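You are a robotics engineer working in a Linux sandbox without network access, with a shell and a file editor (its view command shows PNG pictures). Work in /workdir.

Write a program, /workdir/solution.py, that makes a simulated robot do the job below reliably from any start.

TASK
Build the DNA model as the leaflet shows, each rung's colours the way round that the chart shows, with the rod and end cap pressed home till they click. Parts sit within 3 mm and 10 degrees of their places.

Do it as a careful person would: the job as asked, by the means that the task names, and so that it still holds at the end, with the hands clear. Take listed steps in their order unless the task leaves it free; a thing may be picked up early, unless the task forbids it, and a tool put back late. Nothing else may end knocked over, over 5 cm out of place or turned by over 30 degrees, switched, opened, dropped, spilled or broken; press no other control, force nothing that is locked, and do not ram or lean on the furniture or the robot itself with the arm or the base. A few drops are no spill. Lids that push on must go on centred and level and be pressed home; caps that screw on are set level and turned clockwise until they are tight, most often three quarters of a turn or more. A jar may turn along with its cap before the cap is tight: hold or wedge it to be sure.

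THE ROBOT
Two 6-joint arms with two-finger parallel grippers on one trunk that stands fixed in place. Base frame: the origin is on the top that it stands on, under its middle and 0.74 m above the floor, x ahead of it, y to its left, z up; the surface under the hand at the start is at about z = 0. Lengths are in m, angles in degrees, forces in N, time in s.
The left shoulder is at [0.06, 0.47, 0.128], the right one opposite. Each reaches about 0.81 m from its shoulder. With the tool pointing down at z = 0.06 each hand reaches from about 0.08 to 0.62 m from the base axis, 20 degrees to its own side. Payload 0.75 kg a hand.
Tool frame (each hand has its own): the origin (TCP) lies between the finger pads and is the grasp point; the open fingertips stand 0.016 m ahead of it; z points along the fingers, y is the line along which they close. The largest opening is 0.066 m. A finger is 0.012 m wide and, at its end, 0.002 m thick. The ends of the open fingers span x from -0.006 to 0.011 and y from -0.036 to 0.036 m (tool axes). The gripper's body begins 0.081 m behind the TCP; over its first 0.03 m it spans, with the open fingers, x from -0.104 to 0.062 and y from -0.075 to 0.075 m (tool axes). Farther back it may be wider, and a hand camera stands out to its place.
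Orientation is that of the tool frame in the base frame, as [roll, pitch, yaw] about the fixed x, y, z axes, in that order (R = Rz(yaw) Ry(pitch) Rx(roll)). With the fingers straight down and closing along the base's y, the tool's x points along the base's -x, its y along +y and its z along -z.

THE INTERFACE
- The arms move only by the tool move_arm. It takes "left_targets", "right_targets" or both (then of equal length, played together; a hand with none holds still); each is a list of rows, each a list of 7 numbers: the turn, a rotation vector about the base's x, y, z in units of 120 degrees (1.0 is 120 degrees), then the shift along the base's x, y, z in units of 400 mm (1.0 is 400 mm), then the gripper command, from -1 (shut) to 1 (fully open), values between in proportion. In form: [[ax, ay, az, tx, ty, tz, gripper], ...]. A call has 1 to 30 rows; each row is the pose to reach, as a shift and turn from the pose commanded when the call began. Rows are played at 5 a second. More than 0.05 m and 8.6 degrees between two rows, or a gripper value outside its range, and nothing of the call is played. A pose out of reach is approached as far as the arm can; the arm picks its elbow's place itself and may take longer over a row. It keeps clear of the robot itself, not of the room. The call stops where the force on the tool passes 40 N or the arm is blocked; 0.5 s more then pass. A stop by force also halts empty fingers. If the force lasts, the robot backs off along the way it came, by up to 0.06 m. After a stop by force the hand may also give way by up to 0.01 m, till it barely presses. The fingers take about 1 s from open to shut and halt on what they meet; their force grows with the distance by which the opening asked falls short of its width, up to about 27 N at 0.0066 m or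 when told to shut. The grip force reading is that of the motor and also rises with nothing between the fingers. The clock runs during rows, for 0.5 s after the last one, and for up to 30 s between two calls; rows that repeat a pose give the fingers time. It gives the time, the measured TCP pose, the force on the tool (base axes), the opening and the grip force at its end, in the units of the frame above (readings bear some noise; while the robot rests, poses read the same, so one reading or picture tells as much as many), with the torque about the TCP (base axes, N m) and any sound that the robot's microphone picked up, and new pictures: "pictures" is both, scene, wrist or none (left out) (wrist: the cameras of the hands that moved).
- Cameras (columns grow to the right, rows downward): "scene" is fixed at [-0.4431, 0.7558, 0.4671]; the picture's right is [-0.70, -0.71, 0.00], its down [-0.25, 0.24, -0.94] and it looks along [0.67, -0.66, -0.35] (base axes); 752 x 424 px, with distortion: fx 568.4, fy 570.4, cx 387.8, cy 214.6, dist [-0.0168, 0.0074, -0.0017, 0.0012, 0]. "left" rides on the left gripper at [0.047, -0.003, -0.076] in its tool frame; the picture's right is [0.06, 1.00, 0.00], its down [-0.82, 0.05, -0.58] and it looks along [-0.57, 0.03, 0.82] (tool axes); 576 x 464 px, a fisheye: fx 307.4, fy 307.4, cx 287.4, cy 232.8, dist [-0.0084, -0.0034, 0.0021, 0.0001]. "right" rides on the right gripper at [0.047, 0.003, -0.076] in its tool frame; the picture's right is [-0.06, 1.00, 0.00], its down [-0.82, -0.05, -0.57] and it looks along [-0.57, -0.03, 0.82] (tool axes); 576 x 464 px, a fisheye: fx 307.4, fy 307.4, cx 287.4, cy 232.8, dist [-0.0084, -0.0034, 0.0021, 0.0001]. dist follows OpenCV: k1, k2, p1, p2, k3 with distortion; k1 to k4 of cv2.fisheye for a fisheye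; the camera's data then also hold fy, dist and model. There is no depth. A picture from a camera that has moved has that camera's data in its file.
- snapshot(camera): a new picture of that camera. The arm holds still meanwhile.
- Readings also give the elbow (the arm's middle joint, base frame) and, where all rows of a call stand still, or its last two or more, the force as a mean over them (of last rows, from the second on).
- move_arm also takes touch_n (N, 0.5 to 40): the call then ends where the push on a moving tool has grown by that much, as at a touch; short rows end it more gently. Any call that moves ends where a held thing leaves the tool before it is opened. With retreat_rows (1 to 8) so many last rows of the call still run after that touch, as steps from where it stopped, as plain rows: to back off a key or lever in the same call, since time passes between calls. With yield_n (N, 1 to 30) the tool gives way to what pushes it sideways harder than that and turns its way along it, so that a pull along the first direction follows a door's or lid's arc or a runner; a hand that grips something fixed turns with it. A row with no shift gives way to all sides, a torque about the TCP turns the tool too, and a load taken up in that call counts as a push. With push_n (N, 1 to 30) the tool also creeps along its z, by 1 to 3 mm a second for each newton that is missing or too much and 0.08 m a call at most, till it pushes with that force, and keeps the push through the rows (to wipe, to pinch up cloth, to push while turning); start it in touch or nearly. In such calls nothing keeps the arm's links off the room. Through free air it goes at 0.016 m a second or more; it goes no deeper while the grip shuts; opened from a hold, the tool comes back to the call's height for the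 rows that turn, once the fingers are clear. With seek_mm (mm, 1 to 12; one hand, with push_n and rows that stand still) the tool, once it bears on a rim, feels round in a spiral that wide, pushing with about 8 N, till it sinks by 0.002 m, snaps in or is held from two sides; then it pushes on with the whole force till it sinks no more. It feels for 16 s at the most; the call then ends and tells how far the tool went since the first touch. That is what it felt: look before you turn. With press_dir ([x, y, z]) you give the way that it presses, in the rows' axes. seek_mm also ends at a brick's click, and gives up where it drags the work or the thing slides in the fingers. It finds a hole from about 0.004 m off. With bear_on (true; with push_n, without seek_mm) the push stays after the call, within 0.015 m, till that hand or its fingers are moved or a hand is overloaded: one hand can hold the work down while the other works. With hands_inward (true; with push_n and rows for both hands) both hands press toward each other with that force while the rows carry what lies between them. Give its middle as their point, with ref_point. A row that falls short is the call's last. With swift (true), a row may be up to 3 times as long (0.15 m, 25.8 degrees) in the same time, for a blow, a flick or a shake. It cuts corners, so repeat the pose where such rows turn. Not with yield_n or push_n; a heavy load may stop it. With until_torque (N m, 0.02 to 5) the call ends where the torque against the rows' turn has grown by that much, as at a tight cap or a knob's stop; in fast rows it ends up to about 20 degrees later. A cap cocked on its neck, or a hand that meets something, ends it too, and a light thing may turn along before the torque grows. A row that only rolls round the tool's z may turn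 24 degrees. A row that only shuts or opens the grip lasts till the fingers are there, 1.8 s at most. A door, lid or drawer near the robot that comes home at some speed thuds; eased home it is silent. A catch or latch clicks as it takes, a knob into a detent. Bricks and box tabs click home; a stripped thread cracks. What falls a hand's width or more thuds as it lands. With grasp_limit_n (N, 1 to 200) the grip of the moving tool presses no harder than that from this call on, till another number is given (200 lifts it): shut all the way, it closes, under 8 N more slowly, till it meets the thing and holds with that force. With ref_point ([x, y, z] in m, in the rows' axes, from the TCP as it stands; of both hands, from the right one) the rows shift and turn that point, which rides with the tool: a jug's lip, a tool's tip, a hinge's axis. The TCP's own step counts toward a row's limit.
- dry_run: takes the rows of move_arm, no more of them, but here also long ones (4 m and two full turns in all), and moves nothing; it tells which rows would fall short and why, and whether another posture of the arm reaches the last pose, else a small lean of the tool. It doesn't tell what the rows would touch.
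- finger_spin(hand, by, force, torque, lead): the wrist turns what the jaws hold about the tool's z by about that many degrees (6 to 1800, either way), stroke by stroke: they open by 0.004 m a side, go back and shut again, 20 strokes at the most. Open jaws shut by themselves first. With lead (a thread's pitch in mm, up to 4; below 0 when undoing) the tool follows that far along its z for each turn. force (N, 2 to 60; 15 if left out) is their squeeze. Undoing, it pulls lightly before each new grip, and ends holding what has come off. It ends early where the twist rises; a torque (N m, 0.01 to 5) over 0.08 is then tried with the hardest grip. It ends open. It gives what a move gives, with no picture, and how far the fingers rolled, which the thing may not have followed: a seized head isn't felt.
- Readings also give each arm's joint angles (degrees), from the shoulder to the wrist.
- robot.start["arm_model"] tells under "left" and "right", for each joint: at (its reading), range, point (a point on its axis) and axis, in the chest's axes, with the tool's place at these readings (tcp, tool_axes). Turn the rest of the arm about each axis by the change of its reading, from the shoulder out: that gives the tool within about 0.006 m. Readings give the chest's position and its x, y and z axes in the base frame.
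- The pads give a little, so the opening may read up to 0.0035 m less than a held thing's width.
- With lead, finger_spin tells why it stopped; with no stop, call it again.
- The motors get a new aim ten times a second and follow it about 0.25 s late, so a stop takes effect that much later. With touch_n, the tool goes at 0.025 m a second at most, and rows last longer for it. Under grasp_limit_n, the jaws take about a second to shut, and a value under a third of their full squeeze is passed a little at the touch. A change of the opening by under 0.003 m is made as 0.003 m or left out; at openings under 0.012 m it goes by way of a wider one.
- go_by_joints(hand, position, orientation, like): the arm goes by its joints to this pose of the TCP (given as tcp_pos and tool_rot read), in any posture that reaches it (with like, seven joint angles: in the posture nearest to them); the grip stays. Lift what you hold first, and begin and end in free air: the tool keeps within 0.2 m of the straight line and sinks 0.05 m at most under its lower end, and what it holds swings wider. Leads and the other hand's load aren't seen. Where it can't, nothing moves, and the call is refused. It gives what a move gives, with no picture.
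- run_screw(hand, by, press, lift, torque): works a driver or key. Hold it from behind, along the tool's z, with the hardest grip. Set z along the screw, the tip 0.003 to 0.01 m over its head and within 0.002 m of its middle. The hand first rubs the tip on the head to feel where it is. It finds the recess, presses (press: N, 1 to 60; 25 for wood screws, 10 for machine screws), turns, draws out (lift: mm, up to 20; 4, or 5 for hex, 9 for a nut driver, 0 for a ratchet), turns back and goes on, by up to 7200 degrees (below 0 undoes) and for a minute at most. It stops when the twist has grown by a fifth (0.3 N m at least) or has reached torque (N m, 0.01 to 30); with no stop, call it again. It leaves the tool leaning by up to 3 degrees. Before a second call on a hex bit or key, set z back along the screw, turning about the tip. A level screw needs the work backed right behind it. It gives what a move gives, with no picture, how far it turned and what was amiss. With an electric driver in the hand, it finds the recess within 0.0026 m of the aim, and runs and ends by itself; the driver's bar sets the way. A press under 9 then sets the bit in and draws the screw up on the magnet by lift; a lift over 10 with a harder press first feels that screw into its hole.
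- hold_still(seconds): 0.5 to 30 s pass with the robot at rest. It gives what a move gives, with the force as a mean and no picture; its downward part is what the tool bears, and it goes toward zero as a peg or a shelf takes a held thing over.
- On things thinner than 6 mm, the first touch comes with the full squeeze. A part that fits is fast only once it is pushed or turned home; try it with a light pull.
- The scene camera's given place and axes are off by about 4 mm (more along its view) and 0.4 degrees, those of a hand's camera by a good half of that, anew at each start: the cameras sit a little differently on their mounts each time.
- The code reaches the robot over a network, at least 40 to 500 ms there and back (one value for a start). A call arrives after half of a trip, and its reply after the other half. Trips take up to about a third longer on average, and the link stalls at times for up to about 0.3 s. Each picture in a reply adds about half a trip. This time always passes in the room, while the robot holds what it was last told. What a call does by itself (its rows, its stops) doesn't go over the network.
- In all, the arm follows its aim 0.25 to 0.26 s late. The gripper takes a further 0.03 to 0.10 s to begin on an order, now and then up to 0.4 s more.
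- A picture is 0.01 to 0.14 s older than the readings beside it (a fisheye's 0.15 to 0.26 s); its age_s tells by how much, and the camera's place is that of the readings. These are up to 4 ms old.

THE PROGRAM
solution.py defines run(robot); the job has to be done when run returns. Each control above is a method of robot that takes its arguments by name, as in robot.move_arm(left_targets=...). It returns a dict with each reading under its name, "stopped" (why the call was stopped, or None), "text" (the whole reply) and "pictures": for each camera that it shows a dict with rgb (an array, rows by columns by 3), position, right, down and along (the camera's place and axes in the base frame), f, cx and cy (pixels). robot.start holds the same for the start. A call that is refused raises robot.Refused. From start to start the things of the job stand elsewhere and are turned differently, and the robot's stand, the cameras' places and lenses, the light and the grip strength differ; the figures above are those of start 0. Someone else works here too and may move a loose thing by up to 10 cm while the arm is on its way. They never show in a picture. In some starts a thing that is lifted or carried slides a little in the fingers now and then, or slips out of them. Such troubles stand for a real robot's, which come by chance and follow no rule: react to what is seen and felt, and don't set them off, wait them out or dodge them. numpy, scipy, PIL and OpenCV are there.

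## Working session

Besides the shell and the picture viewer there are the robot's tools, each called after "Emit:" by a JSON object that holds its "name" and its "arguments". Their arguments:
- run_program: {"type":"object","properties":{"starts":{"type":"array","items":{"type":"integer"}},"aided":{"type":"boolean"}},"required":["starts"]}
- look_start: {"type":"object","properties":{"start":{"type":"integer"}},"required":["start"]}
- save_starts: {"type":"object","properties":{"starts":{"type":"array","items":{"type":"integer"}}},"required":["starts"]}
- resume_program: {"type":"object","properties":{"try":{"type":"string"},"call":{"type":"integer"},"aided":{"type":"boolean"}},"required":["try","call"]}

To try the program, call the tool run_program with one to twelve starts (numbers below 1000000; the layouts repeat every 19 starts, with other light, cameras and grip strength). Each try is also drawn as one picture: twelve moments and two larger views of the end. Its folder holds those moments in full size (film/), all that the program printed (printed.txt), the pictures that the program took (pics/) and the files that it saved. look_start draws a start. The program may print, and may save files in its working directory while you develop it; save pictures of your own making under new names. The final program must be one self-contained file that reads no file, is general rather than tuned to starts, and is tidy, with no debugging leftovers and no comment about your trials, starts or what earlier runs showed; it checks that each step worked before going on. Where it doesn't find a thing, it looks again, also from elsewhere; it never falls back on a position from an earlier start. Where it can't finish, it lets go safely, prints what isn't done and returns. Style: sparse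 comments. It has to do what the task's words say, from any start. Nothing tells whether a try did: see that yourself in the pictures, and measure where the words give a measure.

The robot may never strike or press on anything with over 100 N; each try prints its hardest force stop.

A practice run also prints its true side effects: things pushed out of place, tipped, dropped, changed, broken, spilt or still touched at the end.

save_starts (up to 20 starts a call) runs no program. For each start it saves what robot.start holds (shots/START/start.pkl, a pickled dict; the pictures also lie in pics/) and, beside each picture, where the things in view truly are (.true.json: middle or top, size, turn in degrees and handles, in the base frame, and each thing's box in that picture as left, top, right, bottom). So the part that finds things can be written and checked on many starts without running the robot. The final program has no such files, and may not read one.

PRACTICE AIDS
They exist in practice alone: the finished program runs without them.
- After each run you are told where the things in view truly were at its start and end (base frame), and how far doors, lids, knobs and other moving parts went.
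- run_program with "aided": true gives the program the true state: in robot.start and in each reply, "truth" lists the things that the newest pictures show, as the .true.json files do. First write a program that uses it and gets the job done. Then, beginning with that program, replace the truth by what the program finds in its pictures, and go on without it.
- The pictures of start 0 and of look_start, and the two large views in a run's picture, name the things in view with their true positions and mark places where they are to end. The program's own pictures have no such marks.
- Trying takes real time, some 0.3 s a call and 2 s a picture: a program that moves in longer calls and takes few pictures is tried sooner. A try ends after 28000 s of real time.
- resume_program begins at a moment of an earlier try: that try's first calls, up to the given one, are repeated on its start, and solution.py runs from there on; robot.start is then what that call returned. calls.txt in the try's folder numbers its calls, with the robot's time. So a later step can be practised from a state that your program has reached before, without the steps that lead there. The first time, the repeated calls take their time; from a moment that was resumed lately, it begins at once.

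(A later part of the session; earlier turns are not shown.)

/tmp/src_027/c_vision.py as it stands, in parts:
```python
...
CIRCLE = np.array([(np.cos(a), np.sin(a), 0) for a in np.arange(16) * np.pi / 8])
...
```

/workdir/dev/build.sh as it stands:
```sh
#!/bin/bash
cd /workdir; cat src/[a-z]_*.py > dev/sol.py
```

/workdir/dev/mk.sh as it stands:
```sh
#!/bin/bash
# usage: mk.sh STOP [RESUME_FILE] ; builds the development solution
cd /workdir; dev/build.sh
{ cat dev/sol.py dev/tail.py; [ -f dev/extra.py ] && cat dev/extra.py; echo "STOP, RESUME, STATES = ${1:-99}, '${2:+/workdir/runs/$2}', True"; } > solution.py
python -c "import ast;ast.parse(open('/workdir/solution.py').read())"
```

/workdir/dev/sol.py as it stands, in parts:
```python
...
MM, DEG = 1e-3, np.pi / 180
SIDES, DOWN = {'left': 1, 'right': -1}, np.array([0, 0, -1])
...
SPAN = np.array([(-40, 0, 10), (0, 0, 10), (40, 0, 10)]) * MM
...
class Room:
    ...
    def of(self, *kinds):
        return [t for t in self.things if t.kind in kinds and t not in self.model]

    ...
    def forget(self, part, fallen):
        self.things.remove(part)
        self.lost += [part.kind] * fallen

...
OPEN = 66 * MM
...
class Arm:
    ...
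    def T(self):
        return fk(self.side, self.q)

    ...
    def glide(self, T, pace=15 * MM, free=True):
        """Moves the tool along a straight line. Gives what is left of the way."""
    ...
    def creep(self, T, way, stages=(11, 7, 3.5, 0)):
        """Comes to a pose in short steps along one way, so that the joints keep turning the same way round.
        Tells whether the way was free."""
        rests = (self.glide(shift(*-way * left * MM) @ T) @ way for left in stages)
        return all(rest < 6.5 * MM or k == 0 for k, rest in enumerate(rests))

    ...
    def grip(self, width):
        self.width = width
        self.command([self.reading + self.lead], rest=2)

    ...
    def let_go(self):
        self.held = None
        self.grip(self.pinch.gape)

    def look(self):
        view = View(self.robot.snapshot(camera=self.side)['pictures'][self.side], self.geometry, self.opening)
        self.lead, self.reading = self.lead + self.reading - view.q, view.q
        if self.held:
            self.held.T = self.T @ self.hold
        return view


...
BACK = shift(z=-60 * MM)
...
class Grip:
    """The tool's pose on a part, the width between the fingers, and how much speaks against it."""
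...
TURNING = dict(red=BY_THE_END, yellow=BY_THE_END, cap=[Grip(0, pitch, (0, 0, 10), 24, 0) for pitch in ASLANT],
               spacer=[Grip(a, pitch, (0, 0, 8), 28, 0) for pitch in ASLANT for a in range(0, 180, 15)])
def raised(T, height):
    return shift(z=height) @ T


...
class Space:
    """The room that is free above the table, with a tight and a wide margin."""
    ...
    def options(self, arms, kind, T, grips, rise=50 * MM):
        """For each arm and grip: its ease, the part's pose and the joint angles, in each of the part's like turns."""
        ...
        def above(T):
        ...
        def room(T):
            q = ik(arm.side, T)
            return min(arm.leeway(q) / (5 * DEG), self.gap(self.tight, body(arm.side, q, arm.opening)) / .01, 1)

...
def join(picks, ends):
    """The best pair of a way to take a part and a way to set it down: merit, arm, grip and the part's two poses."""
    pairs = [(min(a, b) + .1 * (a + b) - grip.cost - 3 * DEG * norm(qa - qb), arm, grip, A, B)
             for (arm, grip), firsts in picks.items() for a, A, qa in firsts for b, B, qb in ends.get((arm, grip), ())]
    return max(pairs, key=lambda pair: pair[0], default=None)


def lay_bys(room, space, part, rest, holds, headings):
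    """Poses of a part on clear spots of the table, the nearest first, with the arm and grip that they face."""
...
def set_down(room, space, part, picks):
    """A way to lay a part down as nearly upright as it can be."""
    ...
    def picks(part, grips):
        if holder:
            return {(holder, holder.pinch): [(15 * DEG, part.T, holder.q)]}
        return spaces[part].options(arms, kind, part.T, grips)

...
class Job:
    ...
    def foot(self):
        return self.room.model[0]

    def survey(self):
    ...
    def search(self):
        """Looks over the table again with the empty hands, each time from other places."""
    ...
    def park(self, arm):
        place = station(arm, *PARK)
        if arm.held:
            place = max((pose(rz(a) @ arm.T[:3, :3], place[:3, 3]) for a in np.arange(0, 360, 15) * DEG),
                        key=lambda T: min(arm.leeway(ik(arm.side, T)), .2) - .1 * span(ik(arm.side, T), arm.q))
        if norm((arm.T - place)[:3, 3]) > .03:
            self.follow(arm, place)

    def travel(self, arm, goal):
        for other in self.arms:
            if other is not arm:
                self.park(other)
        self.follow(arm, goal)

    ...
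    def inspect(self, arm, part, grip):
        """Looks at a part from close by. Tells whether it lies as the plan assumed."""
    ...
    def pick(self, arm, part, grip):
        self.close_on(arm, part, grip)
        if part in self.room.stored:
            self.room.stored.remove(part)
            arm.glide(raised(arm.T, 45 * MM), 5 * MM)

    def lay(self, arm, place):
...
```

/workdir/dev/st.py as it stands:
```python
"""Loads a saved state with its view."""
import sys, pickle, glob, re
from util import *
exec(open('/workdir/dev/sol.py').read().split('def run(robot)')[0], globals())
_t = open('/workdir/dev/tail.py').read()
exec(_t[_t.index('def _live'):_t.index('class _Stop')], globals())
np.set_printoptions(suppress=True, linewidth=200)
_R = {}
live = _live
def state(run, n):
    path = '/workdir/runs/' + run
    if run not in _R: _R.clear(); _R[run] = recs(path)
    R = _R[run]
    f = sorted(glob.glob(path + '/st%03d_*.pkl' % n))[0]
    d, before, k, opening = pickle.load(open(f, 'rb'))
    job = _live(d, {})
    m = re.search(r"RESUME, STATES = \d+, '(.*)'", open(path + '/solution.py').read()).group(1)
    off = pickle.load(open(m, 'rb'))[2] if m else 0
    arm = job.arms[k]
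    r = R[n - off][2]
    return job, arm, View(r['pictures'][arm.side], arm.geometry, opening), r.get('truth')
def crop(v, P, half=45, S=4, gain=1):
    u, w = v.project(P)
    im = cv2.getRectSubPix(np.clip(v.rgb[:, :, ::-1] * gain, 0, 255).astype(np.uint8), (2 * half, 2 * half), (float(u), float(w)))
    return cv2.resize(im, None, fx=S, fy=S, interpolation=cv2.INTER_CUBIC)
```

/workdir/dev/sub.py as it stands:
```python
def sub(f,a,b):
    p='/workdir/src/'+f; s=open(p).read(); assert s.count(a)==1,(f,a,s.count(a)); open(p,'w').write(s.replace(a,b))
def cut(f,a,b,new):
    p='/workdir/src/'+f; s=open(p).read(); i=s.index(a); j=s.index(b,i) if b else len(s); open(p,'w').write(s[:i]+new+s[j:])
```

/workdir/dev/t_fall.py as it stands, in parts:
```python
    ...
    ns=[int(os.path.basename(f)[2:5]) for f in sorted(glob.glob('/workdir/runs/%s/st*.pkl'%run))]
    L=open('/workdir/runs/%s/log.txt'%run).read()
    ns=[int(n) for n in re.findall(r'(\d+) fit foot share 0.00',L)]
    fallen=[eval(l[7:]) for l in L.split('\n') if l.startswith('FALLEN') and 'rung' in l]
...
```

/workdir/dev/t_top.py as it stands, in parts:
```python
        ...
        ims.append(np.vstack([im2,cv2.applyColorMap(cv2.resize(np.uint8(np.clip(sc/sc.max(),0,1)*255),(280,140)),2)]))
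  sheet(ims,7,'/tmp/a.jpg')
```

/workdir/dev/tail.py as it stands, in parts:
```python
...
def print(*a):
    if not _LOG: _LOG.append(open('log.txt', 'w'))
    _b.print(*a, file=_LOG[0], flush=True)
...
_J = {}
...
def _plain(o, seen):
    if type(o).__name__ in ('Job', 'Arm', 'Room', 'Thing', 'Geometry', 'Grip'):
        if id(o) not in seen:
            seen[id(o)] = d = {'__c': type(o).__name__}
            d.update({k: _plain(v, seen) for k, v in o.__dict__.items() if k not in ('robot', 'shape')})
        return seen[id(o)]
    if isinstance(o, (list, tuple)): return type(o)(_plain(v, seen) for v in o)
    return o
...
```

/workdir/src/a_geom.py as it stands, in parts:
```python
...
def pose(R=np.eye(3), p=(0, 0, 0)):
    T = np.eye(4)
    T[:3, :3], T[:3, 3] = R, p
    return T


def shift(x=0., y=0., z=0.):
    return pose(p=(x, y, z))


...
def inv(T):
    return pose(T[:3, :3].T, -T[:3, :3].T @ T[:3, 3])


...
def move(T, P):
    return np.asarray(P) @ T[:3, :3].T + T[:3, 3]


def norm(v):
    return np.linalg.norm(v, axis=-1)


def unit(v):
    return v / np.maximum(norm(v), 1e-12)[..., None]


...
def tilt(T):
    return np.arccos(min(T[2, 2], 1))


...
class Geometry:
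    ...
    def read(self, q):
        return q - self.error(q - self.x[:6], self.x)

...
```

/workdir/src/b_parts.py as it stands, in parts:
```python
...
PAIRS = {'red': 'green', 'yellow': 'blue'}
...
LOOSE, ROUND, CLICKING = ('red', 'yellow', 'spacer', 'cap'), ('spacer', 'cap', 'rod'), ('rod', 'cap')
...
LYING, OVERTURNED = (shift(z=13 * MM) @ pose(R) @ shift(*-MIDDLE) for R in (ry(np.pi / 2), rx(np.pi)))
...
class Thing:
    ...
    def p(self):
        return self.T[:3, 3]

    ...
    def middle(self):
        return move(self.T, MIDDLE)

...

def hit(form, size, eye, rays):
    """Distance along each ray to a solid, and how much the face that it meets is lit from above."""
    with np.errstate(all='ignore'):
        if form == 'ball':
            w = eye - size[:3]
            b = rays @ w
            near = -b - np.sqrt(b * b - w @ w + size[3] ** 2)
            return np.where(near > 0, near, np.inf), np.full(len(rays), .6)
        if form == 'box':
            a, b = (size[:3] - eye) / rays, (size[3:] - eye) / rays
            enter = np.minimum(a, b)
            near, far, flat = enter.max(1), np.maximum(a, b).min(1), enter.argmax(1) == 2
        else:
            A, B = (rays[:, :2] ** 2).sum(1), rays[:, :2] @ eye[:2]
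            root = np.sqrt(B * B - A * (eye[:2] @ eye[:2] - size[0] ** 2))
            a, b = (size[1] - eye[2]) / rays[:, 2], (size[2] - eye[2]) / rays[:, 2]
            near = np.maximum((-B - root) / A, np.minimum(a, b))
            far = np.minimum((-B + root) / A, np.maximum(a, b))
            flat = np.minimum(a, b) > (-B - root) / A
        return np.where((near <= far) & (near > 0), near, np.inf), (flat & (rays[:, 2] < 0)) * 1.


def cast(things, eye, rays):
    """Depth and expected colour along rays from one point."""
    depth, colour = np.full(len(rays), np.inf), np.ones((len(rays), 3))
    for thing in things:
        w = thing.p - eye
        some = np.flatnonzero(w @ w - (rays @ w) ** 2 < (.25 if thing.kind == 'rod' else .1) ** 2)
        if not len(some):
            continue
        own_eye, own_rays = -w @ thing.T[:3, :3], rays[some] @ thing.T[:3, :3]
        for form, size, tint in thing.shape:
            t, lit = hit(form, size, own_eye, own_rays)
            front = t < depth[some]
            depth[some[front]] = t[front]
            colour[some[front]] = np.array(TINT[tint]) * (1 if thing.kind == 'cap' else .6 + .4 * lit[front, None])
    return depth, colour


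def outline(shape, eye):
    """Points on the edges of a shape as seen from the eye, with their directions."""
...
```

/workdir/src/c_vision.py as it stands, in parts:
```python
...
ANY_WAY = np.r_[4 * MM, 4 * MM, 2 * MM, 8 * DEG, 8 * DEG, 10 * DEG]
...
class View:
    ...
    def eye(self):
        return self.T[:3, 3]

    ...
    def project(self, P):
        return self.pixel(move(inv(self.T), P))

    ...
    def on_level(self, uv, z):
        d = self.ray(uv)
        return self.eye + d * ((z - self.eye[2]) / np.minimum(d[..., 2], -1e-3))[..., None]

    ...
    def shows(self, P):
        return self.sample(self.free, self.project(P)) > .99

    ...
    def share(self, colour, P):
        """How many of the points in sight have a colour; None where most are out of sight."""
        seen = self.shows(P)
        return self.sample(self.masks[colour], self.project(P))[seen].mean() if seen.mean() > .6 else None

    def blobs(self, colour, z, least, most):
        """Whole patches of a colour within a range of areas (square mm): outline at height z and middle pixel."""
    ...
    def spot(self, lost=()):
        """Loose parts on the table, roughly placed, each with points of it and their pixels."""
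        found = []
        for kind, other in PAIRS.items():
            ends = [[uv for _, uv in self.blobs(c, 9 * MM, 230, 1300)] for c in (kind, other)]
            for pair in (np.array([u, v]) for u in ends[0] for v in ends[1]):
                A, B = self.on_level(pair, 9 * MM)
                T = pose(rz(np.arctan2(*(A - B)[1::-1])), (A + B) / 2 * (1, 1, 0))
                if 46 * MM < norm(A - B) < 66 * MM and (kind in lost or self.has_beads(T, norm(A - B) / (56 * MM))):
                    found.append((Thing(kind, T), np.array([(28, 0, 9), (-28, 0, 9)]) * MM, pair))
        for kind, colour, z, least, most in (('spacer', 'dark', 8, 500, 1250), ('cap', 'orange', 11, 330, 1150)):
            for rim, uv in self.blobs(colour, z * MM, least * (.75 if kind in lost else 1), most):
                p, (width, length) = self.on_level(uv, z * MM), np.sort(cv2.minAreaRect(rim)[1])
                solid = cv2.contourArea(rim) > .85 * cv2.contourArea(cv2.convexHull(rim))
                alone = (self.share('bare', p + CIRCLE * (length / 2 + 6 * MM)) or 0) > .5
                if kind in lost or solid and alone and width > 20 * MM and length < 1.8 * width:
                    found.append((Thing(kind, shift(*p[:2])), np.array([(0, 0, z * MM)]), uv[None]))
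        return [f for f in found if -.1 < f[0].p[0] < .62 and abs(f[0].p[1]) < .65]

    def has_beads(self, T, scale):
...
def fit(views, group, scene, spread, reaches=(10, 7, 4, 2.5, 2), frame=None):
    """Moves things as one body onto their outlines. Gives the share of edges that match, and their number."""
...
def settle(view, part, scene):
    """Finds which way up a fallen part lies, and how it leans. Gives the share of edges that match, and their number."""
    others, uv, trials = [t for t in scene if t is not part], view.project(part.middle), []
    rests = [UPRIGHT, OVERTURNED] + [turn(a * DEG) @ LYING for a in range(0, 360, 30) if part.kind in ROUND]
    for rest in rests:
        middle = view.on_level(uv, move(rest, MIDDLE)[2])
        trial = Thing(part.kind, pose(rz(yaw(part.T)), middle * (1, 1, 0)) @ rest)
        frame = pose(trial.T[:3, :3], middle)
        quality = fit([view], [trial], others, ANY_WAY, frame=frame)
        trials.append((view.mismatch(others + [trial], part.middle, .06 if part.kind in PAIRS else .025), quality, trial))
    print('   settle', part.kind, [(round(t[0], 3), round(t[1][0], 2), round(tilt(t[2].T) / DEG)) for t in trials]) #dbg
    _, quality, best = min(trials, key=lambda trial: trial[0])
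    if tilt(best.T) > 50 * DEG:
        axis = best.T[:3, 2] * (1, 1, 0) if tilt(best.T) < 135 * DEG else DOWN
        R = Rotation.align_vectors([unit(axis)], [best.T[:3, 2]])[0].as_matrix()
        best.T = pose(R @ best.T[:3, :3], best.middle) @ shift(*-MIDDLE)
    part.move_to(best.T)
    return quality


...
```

```bash
cd /workdir/dev; python - <<'E'
from sub import *
sub('a_geom.py',"np.arccos(min(T[2, 2], 1))","np.arccos(np.clip(T[2, 2], -1, 1))")
E
./build.sh; cat > q.py <<'E'
from st import *
import builtins,os,st,time
P=builtins.print; st.show=lambda *a:None
ims=[]
for run in ('025_start3','025_start14','025_start16','025_start18'):
    L=open('/workdir/runs/%s/log.txt'%run).read()
    ns=[int(n) for n in re.findall(r'(\d+) fit foot share 0.00',L)]
    fallen=[eval(l[7:]) for l in L.split('\n') if l.startswith('FALLEN') and 'rung' in l]
    for n in ns:
        job,arm,v,tr=state(run,n)
        for f in fallen:
            c=np.array(f['centre'])
            if not v.shows(c+SPAN*0).all() or norm(c-v.eye)>.48: continue
            sp=[s[0] for s in v.spot(['red','yellow']) if norm((s[0].p-c)[:2])<.02]
            P(run,n,f['tilt'],'d%.2f'%norm(c-v.eye),len(sp),end='' if sp else '\n')
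            for t in sp:
                settle(v,t,[x for x in job.room.things if norm(x.p-c)>.02])
            h=int(307*.075/norm(c-v.eye)); im=crop(v,c,h,1); im=cv2.resize(im,(200,200),interpolation=cv2.INTER_CUBIC)
            for t in sp:
                W=move(t.T,outline(t.shape,move(inv(t.T),v.eye))[0]); ok=cast([t],v.eye,unit(W-v.eye))[0]>norm(W-v.eye)-.0012
                for u in (v.project(W[ok])-v.project(c))*100/h+100: im[int(np.clip(u[1],0,199)),int(np.clip(u[0],0,199))]=(255,0,255)
            cv2.putText(im,str(n),(3,15),0,.5,(0,255,255),1); ims.append(im)
while len(ims)%8: ims.append(ims[0]*0)
cv2.imwrite('/tmp/a.jpg',np.vstack([np.hstack(ims[i:i+8]) for i in range(0,len(ims),8)]))
E
python q.py | sed 's/np.float64//g'
```

```text
025_start3 174 164 d0.41 1   settle red [((0.141), 0.52, 13), ((0.152), 0.66, 168)]
025_start3 176 164 d0.39 1   settle red [((0.155), 0.5, 16), ((0.164), 0.47, 166)]
025_start3 182 164 d0.45 1   settle red [((0.158), 0.58, 11), ((0.16), 0.55, 166)]
025_start3 200 164 d0.17 1   settle red [((0.162), 0.28, 16), ((0.166), 0.51, 167)]
025_start3 202 164 d0.16 0
025_start14 166 164 d0.45 1   settle red [((0.142), 0.6, 11), ((0.143), 0.71, 165)]
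025_start14 173 164 d0.39 0
025_start14 175 164 d0.47 1   settle red [((0.178), 0.45, 9), ((0.175), 0.61, 165)]
025_start14 177 164 d0.39 0
025_start14 181 164 d0.16 1   settle red [((0.199), 0.4, 19), ((0.201), 0.43, 166)]
025_start14 183 164 d0.16 1   settle red [((0.182), 0.52, 15), ((0.176), 0.55, 159)]
025_start14 187 164 d0.26 0
025_start16 189 164 d0.42 1   settle yellow [((0.175), 0.57, 4), ((0.175), 0.7, 169)]
025_start16 195 164 d0.36 1   settle yellow [((0.175), 0.49, 5), ((0.174), 0.58, 166)]
025_start16 202 164 d0.41 1   settle yellow [((0.199), 0.48, 9), ((0.193), 0.55, 168)]
025_start16 202 16 d0.38 1   settle red [((0.16), 0.68, 11), ((0.19), 0.45, 168)]
025_start16 204 16 d0.43 1   settle red [((0.177), 0.61, 11), ((0.204), 0.51, 167)]
025_start16 206 16 d0.39 1   settle red [((0.162), 0.63, 14), ((0.194), 0.34, 173)]
025_start16 208 164 d0.35 1   settle yellow [((0.216), 0.35, 10), ((0.22), 0.54, 167)]
025_start16 210 164 d0.16 1   settle yellow [((0.21), 0.34, 11), ((0.215), 0.43, 170)]
025_start16 212 164 d0.16 0
025_start16 214 16 d0.16 1   settle red [((0.176), 0.54, 15), ((0.205), 0.38, 171)]
025_start16 216 164 d0.35 0
025_start16 216 16 d0.16 1   settle red [((0.199), 0.53, 15), ((0.217), 0.37, 172)]
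025_start16 218 16 d0.15 0
025_start16 220 16 d0.16 0
025_start16 222 164 d0.29 0
025_start16 222 16 d0.16 1   settle red [((0.221), 0.35, 12), ((0.251), 0.32, 175)]
025_start16 224 164 d0.31 0
025_start16 224 16 d0.13 1   settle red [((0.221), 0.53, 16), ((0.247), 0.35, 165)]
025_start18 149 164 d0.44 0
025_start18 151 164 d0.38 0
025_start18 153 164 d0.39 1   settle yellow [((0.185), 0.52, 14), ((0.182), 0.5, 167)]
025_start18 153 173 d0.39 1   settle red [((0.193), 0.47, 7), ((0.194), 0.58, 173)]
025_start18 155 164 d0.45 0
025_start18 157 164 d0.42 1   settle yellow [((0.139), 0.54, 10), ((0.136), 0.66, 167)]
025_start18 159 173 d0.33 1   settle red [((0.258), 0.45, 12), ((0.261), 0.42, 171)]
025_start18 164 173 d0.45 0
025_start18 166 173 d0.43 1   settle red [((0.177), 0.61, 9), ((0.174), 0.81, 173)]
025_start18 172 173 d0.38 1   settle red [((0.169), 0.67, 10), ((0.166), 0.82, 173)]
025_start18 175 164 d0.16 1   settle yellow [((0.155), 0.38, 16), ((0.161), 0.39, 168)]
025_start18 177 164 d0.16 0
025_start18 177 173 d0.23 0
025_start18 179 173 d0.16 1   settle red [((0.193), 0.47, 7), ((0.199), 0.54, 171)]
025_start18 181 173 d0.16 0
```

View /tmp/a.jpg

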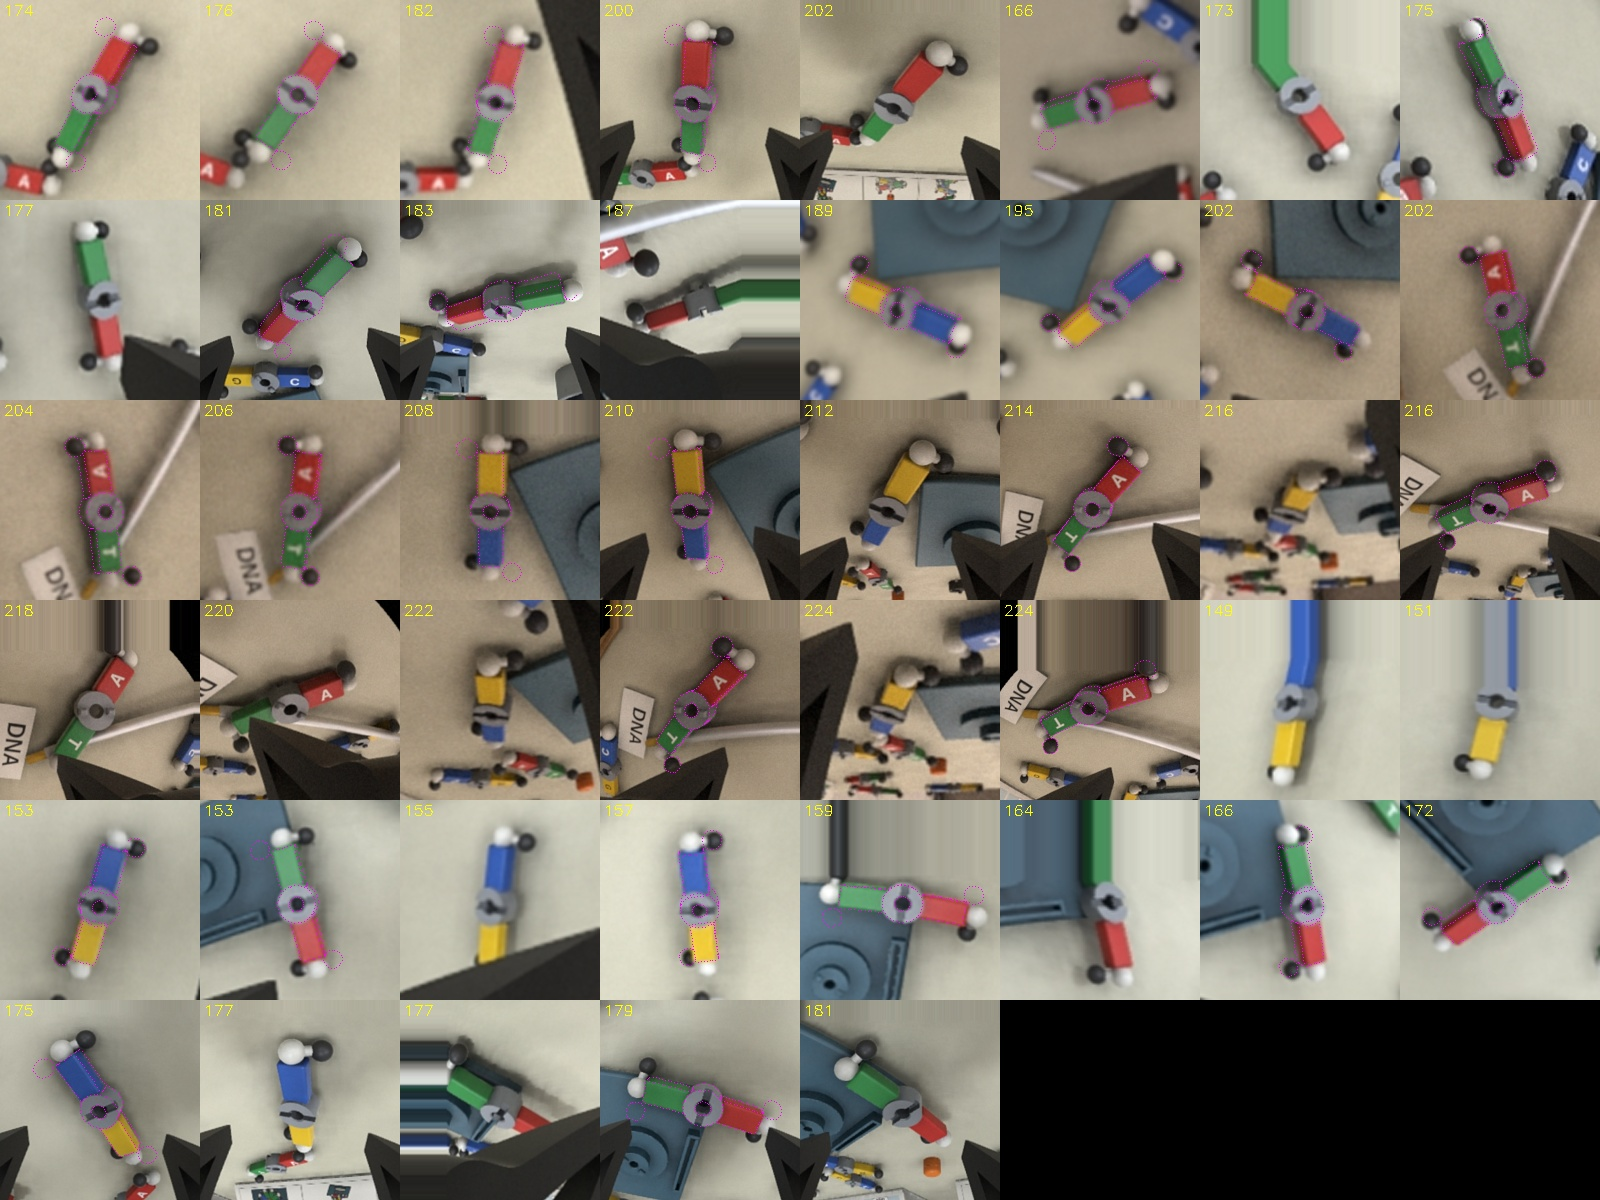

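```bash
cd /workdir/dev; python - <<'E'
from sub import *
cut('b_parts.py',"def hit(","def cast(",'''def hit(form, size, eye, rays, up):
    """Distance along each ray to a solid, and how much the face that it meets is lit from above."""
    with np.errstate(all='ignore'):
        if form == 'ball':
            w = eye - size[:3]
            b = rays @ w
            near = -b - np.sqrt(b * b - w @ w + size[3] ** 2)
            return np.where(near > 0, near, np.inf), np.full(len(rays), .6)
        facing = -np.sign(rays) * up
        if form == 'box':
            a, b = (size[:3] - eye) / rays, (size[3:] - eye) / rays
            enter = np.minimum(a, b)
            near, far, lit = enter.max(1), np.maximum(a, b).min(1), facing[range(len(rays)), enter.argmax(1)]
        else:
            A, B = (rays[:, :2] ** 2).sum(1), rays[:, :2] @ eye[:2]
            root = np.sqrt(B * B - A * (eye[:2] @ eye[:2] - size[0] ** 2))
            a, b = (size[1] - eye[2]) / rays[:, 2], (size[2] - eye[2]) / rays[:, 2]
            near = np.maximum((-B - root) / A, np.minimum(a, b))
            far = np.minimum((-B + root) / A, np.maximum(a, b))
            lit = np.where(near == np.minimum(a, b), facing[:, 2], (eye + near[:, None] * rays)[:, :2] @ up[:2] / size[0])
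        return np.where((near <= far) & (near > 0), near, np.inf), np.maximum(lit, 0)


''')
sub('b_parts.py',"hit(form, size, own_eye, own_rays)","hit(form, size, own_eye, own_rays, thing.T[2, :3])")
E
./build.sh; python q.py | sed 's/np.float64//g' | grep settle | awk '{gsub(/[][(),]/," "); print $2,$3,$4,"|",$8,$9,$10,"|",$11,$12,$13, (($8<$11)==($3<90))?"":"WRONG"}'
```

```text
174 164 d0.41 | 0.14 0.53 13 | 0.131 0.7 167 
176 164 d0.39 | 0.156 0.5 16 | 0.146 0.63 167 
182 164 d0.45 | 0.158 0.57 11 | 0.143 0.67 165 
200 164 d0.17 | 0.162 0.33 17 | 0.15 0.48 166 
166 164 d0.45 | 0.142 0.61 11 | 0.127 0.84 165 
175 164 d0.47 | 0.177 0.44 8 | 0.157 0.72 163 
181 164 d0.16 | 0.199 0.39 18 | 0.189 0.54 160 
183 164 d0.16 | 0.181 0.52 15 | 0.169 0.45 163 
189 164 d0.42 | 0.175 0.58 4 | 0.161 0.79 171 
195 164 d0.36 | 0.174 0.5 5 | 0.159 0.72 170 
202 164 d0.41 | 0.199 0.48 9 | 0.181 0.68 167 
202 16 d0.38 | 0.159 0.69 11 | 0.172 0.5 171 
204 16 d0.43 | 0.177 0.6 11 | 0.187 0.59 169 
206 16 d0.39 | 0.162 0.62 14 | 0.177 0.47 174 
208 164 d0.35 | 0.217 0.4 14 | 0.206 0.61 166 
210 164 d0.16 | 0.21 0.34 11 | 0.201 0.49 168 
214 16 d0.16 | 0.176 0.53 15 | 0.186 0.38 168 
216 16 d0.16 | 0.2 0.53 15 | 0.208 0.44 171 
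222 16 d0.16 | 0.221 0.35 12 | 0.232 0.4 175 
224 16 d0.13 | 0.221 0.54 16 | 0.23 0.44 170 
153 164 d0.39 | 0.185 0.44 11 | 0.17 0.7 167 
153 173 d0.39 | 0.193 0.56 10 | 0.181 0.9 173 
157 164 d0.42 | 0.139 0.55 10 | 0.123 0.78 166 
159 173 d0.33 | 0.259 0.49 6 | 0.238 0.67 168 
166 173 d0.43 | 0.177 0.61 9 | 0.156 0.85 172 
172 173 d0.38 | 0.169 0.67 10 | 0.152 0.86 172 
175 164 d0.16 | 0.154 0.37 16 | 0.144 0.48 167 
179 173 d0.16 | 0.193 0.47 7 | 0.179 0.69 173 
```

View /tmp/a.jpg

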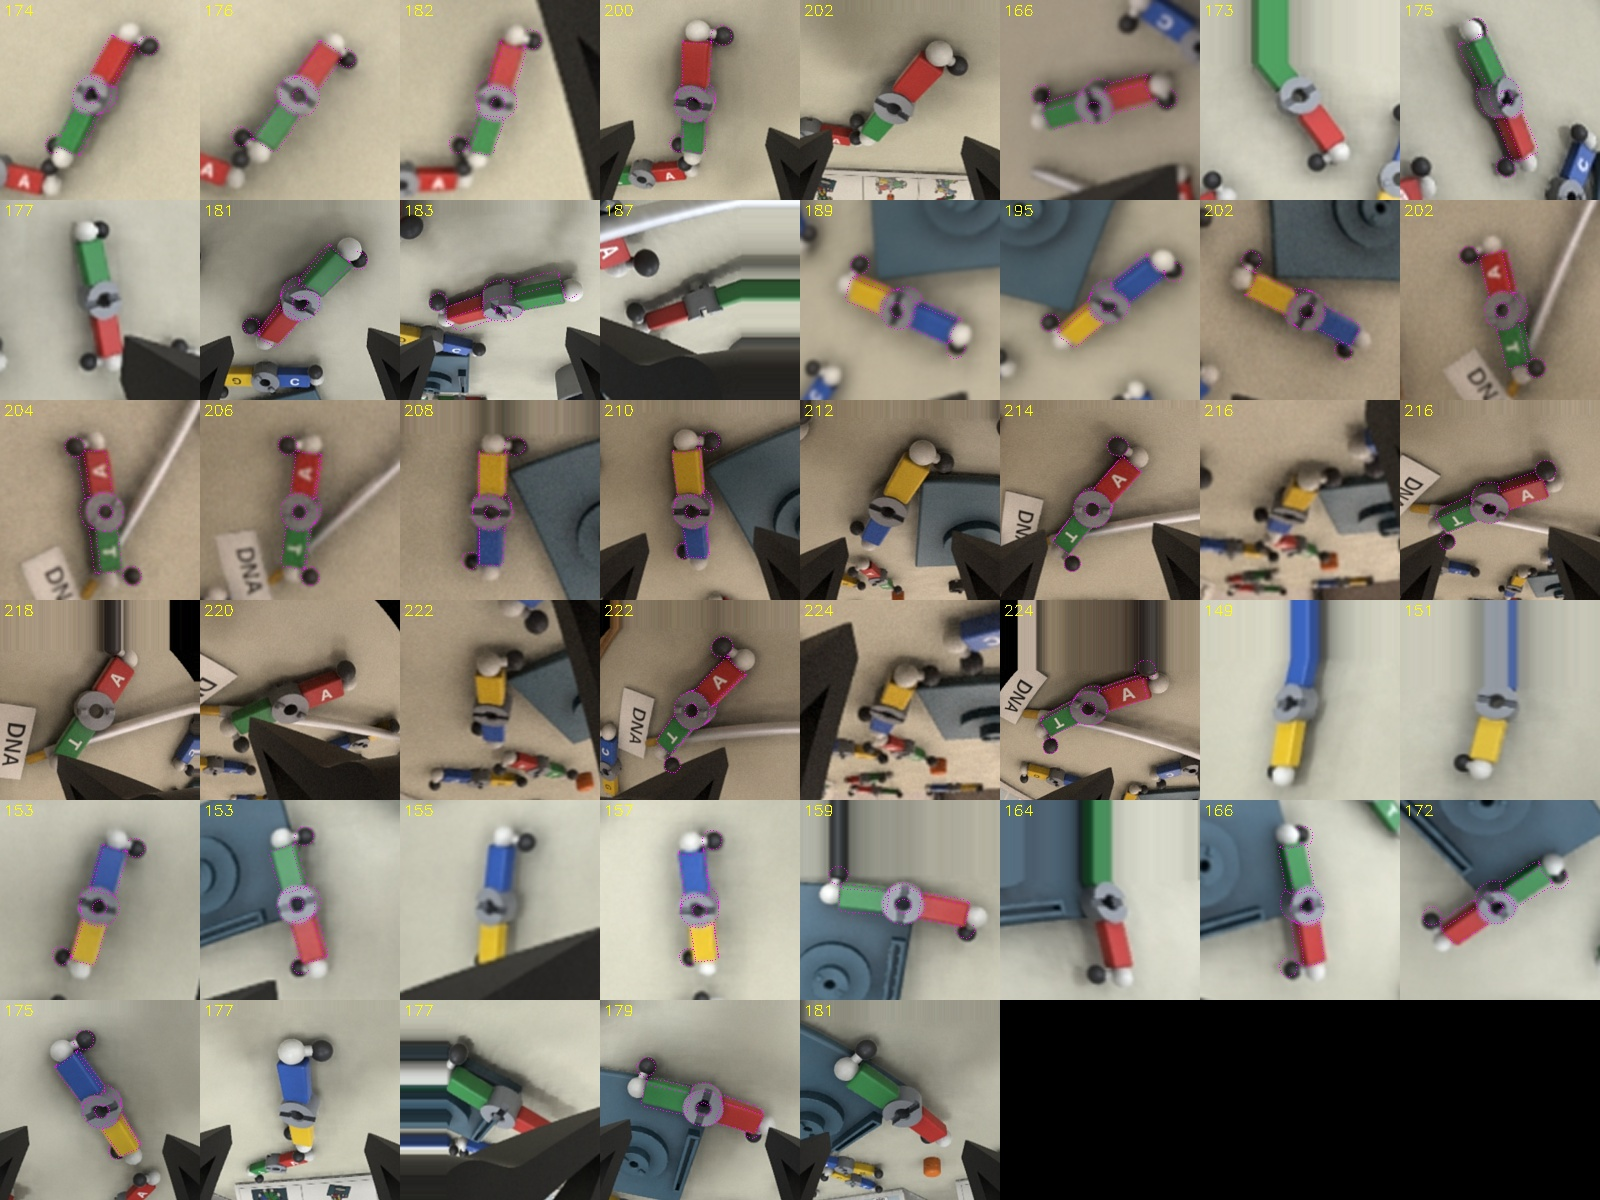

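```bash
cd /workdir/dev; python - <<'E'
from sub import *
cut('c_vision.py',"        for kind, colour, z, least, most in (('spacer'","        return [f for f in found","""        for kind, colour, z, least, most in (('spacer', 'dark', 8, 500, 1250), ('cap', 'orange', 11, 330, 1150)):
            strict, grounds = (.75, ('bare', 'foot')) if kind in lost else (1, ('bare',))
            for rim, uv in self.blobs(colour, z * MM, least * strict, most):
                p, (width, length) = self.on_level(uv, z * MM), np.sort(cv2.minAreaRect(rim)[1])
                solid = cv2.contourArea(rim) > .85 * cv2.contourArea(cv2.convexHull(rim))
                alone = sum(self.share(ground, p + CIRCLE * (length / 2 + 6 * MM)) or 0 for ground in grounds) > .5
                if solid and alone and width > strict * max(20 * MM, length / 1.8):
                    found.append((Thing(kind, shift(*p[:2])), np.array([(0, 0, z * MM)]), uv[None]))
""")
sub('c_vision.py',"""        frame = pose(trial.T[:3, :3], middle)
        quality = fit([view], [trial], others, ANY_WAY, frame=frame)
""","""        reaches = np.geomspace(view.focal[0] * 7 * MM / norm(middle - view.eye) + 1, 2, 5)
        quality = fit([view], [trial], others, ANY_WAY, reaches, pose(trial.T[:3, :3], middle))
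""")
E
./build.sh; python t_fall.py 025_start3 025_start14 025_start16 025_start18 | grep -v "0. 0." | cut -c1-130
cat > probe_turn.py <<'E'

def _upset(self, kind, rests):
    room = self.room
    for rest, pitches in rests:
        part = [t for t in room.of(kind) if hasattr(t, 'mine')] or sorted(room.of(kind), key=lambda t: norm(t.p - (.3, 0, 0)))
        part = part[0]; part.mine = 1
        grips = TURNING[kind] if kind in ROUND else [Grip(90 + s * 90, 46, (s * 27, 0, 10), 17.6, 0, 38) for s in (1, -1)]
        for _ in range(3):
            space = Space(room, [part]); picks = space.options(self.arms, kind, part.T, grips)
            best = None
            for r in rest:
                holds = [key for key in picks if (r @ key[1].T)[2, 2] < (.2 if kind in PAIRS else -.55)]
                holds.sort(key=lambda key: -max(p[0] for p in picks[key]))
                ways = (join(picks, space.options([a], kind, S, [g])) for a, g, S in lay_bys(room, space, part, r, holds[:3], range(0, 360, 45)))
                best = max([w for w in list(islice(filter(None, ways), 30)) + [best] if w], key=lambda w: w[0], default=None)
            _, arm, grip, part.T, place = best
            print('UPSET', kind, arm.side, grip.name, round(best[0] / DEG), place[:3, 3].round(3))
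            if part.fallen or True:
                arm.width = OPEN; self.travel(arm, part.T @ grip.T @ BACK)
                if tilt(part.T) < .5: self.inspect(arm, part, grip)
                break
        self.pick(arm, part, grip)
        self.travel(arm, raised(place @ inv(arm.hold), 30 * MM)); arm.creep(place @ inv(arm.hold), DOWN, (14, 6, 0)); arm.let_go(); arm.glide(arm.T @ BACK)
    self.park(arm); room.forget(part, True)
def _build(self):
    self.survey(); room = self.room; robot = _J['robot']
    k = int(abs(self.foot.p[0]) * 1e6) % 2
    two = [([LYING], 0), ([OVERTURNED], 0)]
    self._upset('cap', two[:1 + k]); self._upset('spacer', two[:2 - k])
    self.search()
    print('TRUTH', [(t['name'], t['centre'], t['tilt']) for t in robot.truth if t['tilt'] > 4])
    _pk.dump((_plain(self, {}), 0, robot.n), open('ck00.pkl', 'wb')); print('CK', robot.n)
    for kind in ('cap', 'spacer'):
        for _ in range(7):
            try:
                part = room.of(kind)[0]
                if tilt(part.T) < .5 and _: break
                space = Space(room, [part])
                _, arm, grip, part.T, place = set_down(room, space, part, space.options(self.arms, kind, part.T, TURNING[kind]))
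                print('TURN', kind, arm.side, grip.name, round(tilt(part.T) / DEG), round(tilt(place) / DEG), place[:3, 3].round(3))
                ok = self.inspect(arm, part, grip)
                print('TRUTH', ok, part.middle.round(3), [(t['name'], t['centre'], t['tilt']) for t in robot.truth if kind in t['name']])
                if ok: self.pick(arm, part, grip); self.lay(arm, place)
            except (Trouble, IndexError) as e: print('TROUBLE', e); self.search()
        arm.look(); print('FINAL', [(t['name'], t['centre'], t['tilt']) for t in robot.truth if kind in t['name']])
Job.build, Job._upset = _build, _upset
E
cp probe_turn.py extra.py; ./mk.sh 99; rm extra.py
```

```text
025_start3 [('red', [0.368, 0.297, 0.011], 152.0, 164)]
   174 0.2s d0.40 red [364. 294.  13.] 152 180
   176 0.3s d0.38 red [366. 294.  13.] 153 180
   176 0.3s d0.45 yellow [353. -32.   9.] -122 0
   178 0.2s d0.44 red [224. 351.  10.] 88 3
   178 0.2s d0.44 yellow [399. 123.   9.] 130 1
   182 0.2s d0.44 red [364. 294.  13.] 152 180
   191 0.1s d0.42 red [ 273. -291.    9.] 94 1
     close 200 red [366. 295.  12.] 152 180 [ 0.49 94.  ] True
     close 202 red [367. 294.  14.] 152 180 [  0.62 101.  ] True
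     close 205 red [ 277. -291.    9.] 97 5 [ 0.71 10.  ] False
     close 207 red [ 275. -291.   11.] 94 2 [ 0.63 89.  ] True
 count {'red': 6, 'yellow': 5, 'spacer': 1, 'cap': 1}
025_start14 [('red', [0.158, -0.157, 0.011], 33.0, 164)]
   160 0.2s d0.40 red [282. 173.   9.] 75 1
   160 0.2s d0.45 red [230. 375.   9.] 66 2
   160 0.2s d0.46 yellow [220. -89.   9.] -21 3
   166 0.1s d0.45 red [ 157. -157.   12.] 33 180
   169 0.1s d0.44 yellow [ 330. -220.    9.] -65 3
   175 0.1s d0.46 red [ 157. -159.   13.] 32 180
   181 0.3s d0.46 red [284. 174.   6.] 75 4
     close 181 red [ 157. -158.   10.] 33 180 [  0.53 102.  ] True
     close 183 red [ 157. -160.   13.] 35 180 [ 0.45 83.  ] True
     close 185 yellow [ 329. -221.   11.] -64 1 [  0.63 104.  ] True
     close 187 yellow [ 330. -220.   11.] -65 2 [  0.62 120.  ] True
 count {'red': 6, 'yellow': 6, 'spacer': 1, 'cap': 1}
025_start16 [('yel', [0.273, -0.015, 0.011], -114.0, 164), ('red', [0.255, -0.231, 0.016], -171.0, 16)]
   185 0.1s d0.41 red [428. 515.   8.] -39 4
   185 0.1s d0.48 red [302. 154.   9.] -73 2
   189 0.3s d0.42 yellow [370. 143.   8.] 130 4
   189 0.3s d0.41 yellow [279. -13.  12.] -114 180
   189 0.3s d0.48 yellow [ 177. -119.    9.] -159 3
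   191 0.1s d0.41 yellow [268. 498.   9.] 173 9
   195 0.1s d0.35 yellow [279. -12.  12.] -114 180
     close 210 yellow [280. -13.  11.] -113 180 [ 0.49 94.  ] True
     close 212 yellow [280. -11.  12.] -114 180 [  0.65 122.  ] True
     close 212 yellow [ 178. -118.    9.] -158 0 [ 1. 15.] False
     close 214 red [ 264. -229.   13.] -172 15 [  0.53 109.  ] True
     close 216 red [ 264. -227.   14.] -171 15 [  0.53 103.  ] True
     close 218 red [ 263. -227.   13.] -169 14 [ 0.46 73.  ] True
     close 220 red [ 264. -227.   15.] -171 14 [ 0.52 92.  ] True
   222 0.2s d0.46 yellow [372. 140.   8.] 131 0
     close 222 yellow [ 179. -118.    8.] -158 2 [ 0.52 49.  ] True
     close 222 red [ 264. -228.   13.] -171 14 [ 0.45 60.  ] True
     close 224 red [ 264. -227.   14.] -171 15 [ 0.52 96.  ] True
 count {'red': 6, 'yellow': 6, 'spacer': 1, 'cap': 1}
025_start18 [('yel', [0.308, 0.212, 0.011], -10.0, 164), ('red', [0.28, 0.056, 0.019], 16.0, 173)]
   151 0.1s d0.48 yellow [370. -89.   8.] 31 1
   153 0.1s d0.39 red [186. 116.  10.] -129 4
   153 0.1s d0.38 yellow [311. 211.  13.] -10 180
   157 0.1s d0.41 yellow [312. 211.  12.] -9 180
   159 0.2s d0.44 yellow [ 276. -139.    8.] 164 2
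   166 0.2s d0.41 red [ 280. -254.   10.] 123 3
     close 175 yellow [312. 211.  13.] -9 180 [ 0.48 97.  ] True
     close 177 red [188. 113.   8.] -130 1 [ 0.88 30.  ] True
     close 177 yellow [315. 210.  12.] -9 180 [ 0.51 90.  ] False
     close 179 red [187. 114.   9.] -128 7 [ 0.61 19.  ] False
     close 179 yellow [315. 210.  13.] -5 180 [ 0.64 16.  ] False
     close 181 yellow [314. 211.  12.] -7 180 [ 0.61 55.  ] True
   184 0.3s d0.37 yellow [374. -84.   6.] 31 1
   187 0.3s d0.41 yellow [385. -85.   9.] 42 4
 count {'red': 5, 'yellow': 6, 'spacer': 1, 'cap': 1}
```

Emit:
{"name": "run_program", "arguments": {"starts": [1,6], "aided": true}}

```text
start 1: the program ran to its end; ended at 93 s after 50 calls; force stops 0; side effects: none; picture: runs/028_start1/film.png
truly, at the start (base frame, m): model foot middle [0.267, -0.002, 0.017], turned -83.0 degrees; black spacer middle [0.403, 0.501, 0.01], turned -86.0 degrees; red and green rung middle [0.24, -0.223, 0.012], turned -169.0 degrees; red and green rung middle [0.138, 0.358, 0.012], turned 5.0 degrees; yellow and blue rung middle [0.281, 0.235, 0.012], turned -6.0 degrees; yellow and blue rung middle [0.424, 0.078, 0.012], turned -80.0 degrees; yellow and blue rung middle [0.383, -0.313, 0.012], turned 1.0 degrees; red and green rung middle [0.273, 0.13, 0.012], turned -4.0 degrees; yellow and blue rung middle [0.385, -0.06, 0.012], turned 89.0 degrees; red and green rung middle [0.297, 0.343, 0.012], turned 21.0 degrees; red and green rung middle [0.423, 0.234, 0.012], turned -18.0 degrees; yellow and blue rung middle [0.276, -0.141, 0.012], turned 171.0 degrees; yellow and blue rung middle [0.433, -0.191, 0.012], turned -10.0 degrees; red and green rung middle [0.177, -0.377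, 0.012], turned 81.0 degrees; name plate middle [0.378, -0.4, 0.043], turned -1.0 degrees; centre rod middle [0.451, -0.401, 0.13], turned -91.0 degrees
truly, at the end (base frame, m): model foot middle [0.267, -0.002, 0.017], turned -83.0 degrees; black spacer middle [0.403, 0.501, 0.01], turned -86.0 degrees; red and green rung middle [0.24, -0.223, 0.012], turned -169.0 degrees; red and green rung middle [0.138, 0.358, 0.012], turned 5.0 degrees; yellow and blue rung middle [0.281, 0.235, 0.012], turned -6.0 degrees; yellow and blue rung middle [0.424, 0.078, 0.012], turned -80.0 degrees; yellow and blue rung middle [0.383, -0.313, 0.012], turned 1.0 degrees; red and green rung middle [0.273, 0.13, 0.012], turned -4.0 degrees; yellow and blue rung middle [0.385, -0.06, 0.012], turned 89.0 degrees; red and green rung middle [0.297, 0.343, 0.012], turned 21.0 degrees; red and green rung middle [0.423, 0.234, 0.012], turned -18.0 degrees; yellow and blue rung middle [0.276, -0.141, 0.012], turned 171.0 degrees; yellow and blue rung middle [0.433, -0.191, 0.012], turned -10.0 degrees; red and green rung middle [0.177, -0.377, 0.012], turned 81.0 degrees; name plate middle [0.378, -0.4, 0.043], turned -1.0 degrees; centre rod middle [0.451, -0.401, 0.13], turned -91.0 degrees
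FAILED TypeError('cannot unpack non-iterable NoneType object') ['_build', '_upset']
0 steps;

start 6: the program ran to its end; ended at 91 s after 50 calls; force stops 0; side effects: none; picture: runs/028_start6/film.png
truly, at the start (base frame, m): model foot middle [0.244, -0.025, 0.017], turned -81.0 degrees; black spacer middle [0.406, 0.411, 0.01], turned -71.0 degrees; red and green rung middle [0.269, -0.253, 0.012], turned -178.0 degrees; red and green rung middle [0.222, 0.24, 0.012], turned 30.0 degrees; yellow and blue rung middle [0.138, 0.347, 0.012], turned 170.0 degrees; yellow and blue rung middle [0.42, -0.033, 0.012], turned -144.0 degrees; yellow and blue rung middle [0.265, -0.546, 0.012], turned 178.0 degrees; red and green rung middle [0.219, 0.138, 0.012], turned 7.0 degrees; yellow and blue rung middle [0.402, -0.146, 0.012], turned 158.0 degrees; red and green rung middle [0.422, 0.091, 0.012], turned 169.0 degrees; red and green rung middle [0.381, 0.254, 0.012], turned -114.0 degrees; yellow and blue rung middle [0.237, -0.163, 0.012], turned 167.0 degrees; yellow and blue rung middle [0.435, -0.276, 0.012], turned -32.0 degrees; red and green rung middle [0.171, -0.352, 0.012], turned 132.0 degrees; name plate middle [0.355, -0.381, 0.043], turned 1.0 degrees; centre rod middle [0.428, -0.38, 0.13], turned -89.0 degrees
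truly, at the end (base frame, m): model foot middle [0.244, -0.025, 0.017], turned -81.0 degrees; black spacer middle [0.406, 0.411, 0.01], turned -71.0 degrees; red and green rung middle [0.269, -0.253, 0.012], turned -178.0 degrees; red and green rung middle [0.222, 0.24, 0.012], turned 30.0 degrees; yellow and blue rung middle [0.138, 0.347, 0.012], turned 170.0 degrees; yellow and blue rung middle [0.42, -0.033, 0.012], turned -144.0 degrees; yellow and blue rung middle [0.265, -0.546, 0.012], turned 178.0 degrees; red and green rung middle [0.219, 0.138, 0.012], turned 7.0 degrees; yellow and blue rung middle [0.402, -0.146, 0.012], turned 158.0 degrees; red and green rung middle [0.422, 0.091, 0.012], turned 169.0 degrees; red and green rung middle [0.381, 0.254, 0.012], turned -114.0 degrees; yellow and blue rung middle [0.237, -0.163, 0.012], turned 167.0 degrees; yellow and blue rung middle [0.435, -0.276, 0.012], turned -32.0 degrees; red and green rung middle [0.171, -0.352, 0.012], turned 132.0 degrees; name plate middle [0.355, -0.381, 0.043], turned 1.0 degrees; centre rod middle [0.428, -0.38, 0.13], turned -89.0 degrees
FAILED TypeError('cannot unpack non-iterable NoneType object') ['_build', '_upset']
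0 steps;
```

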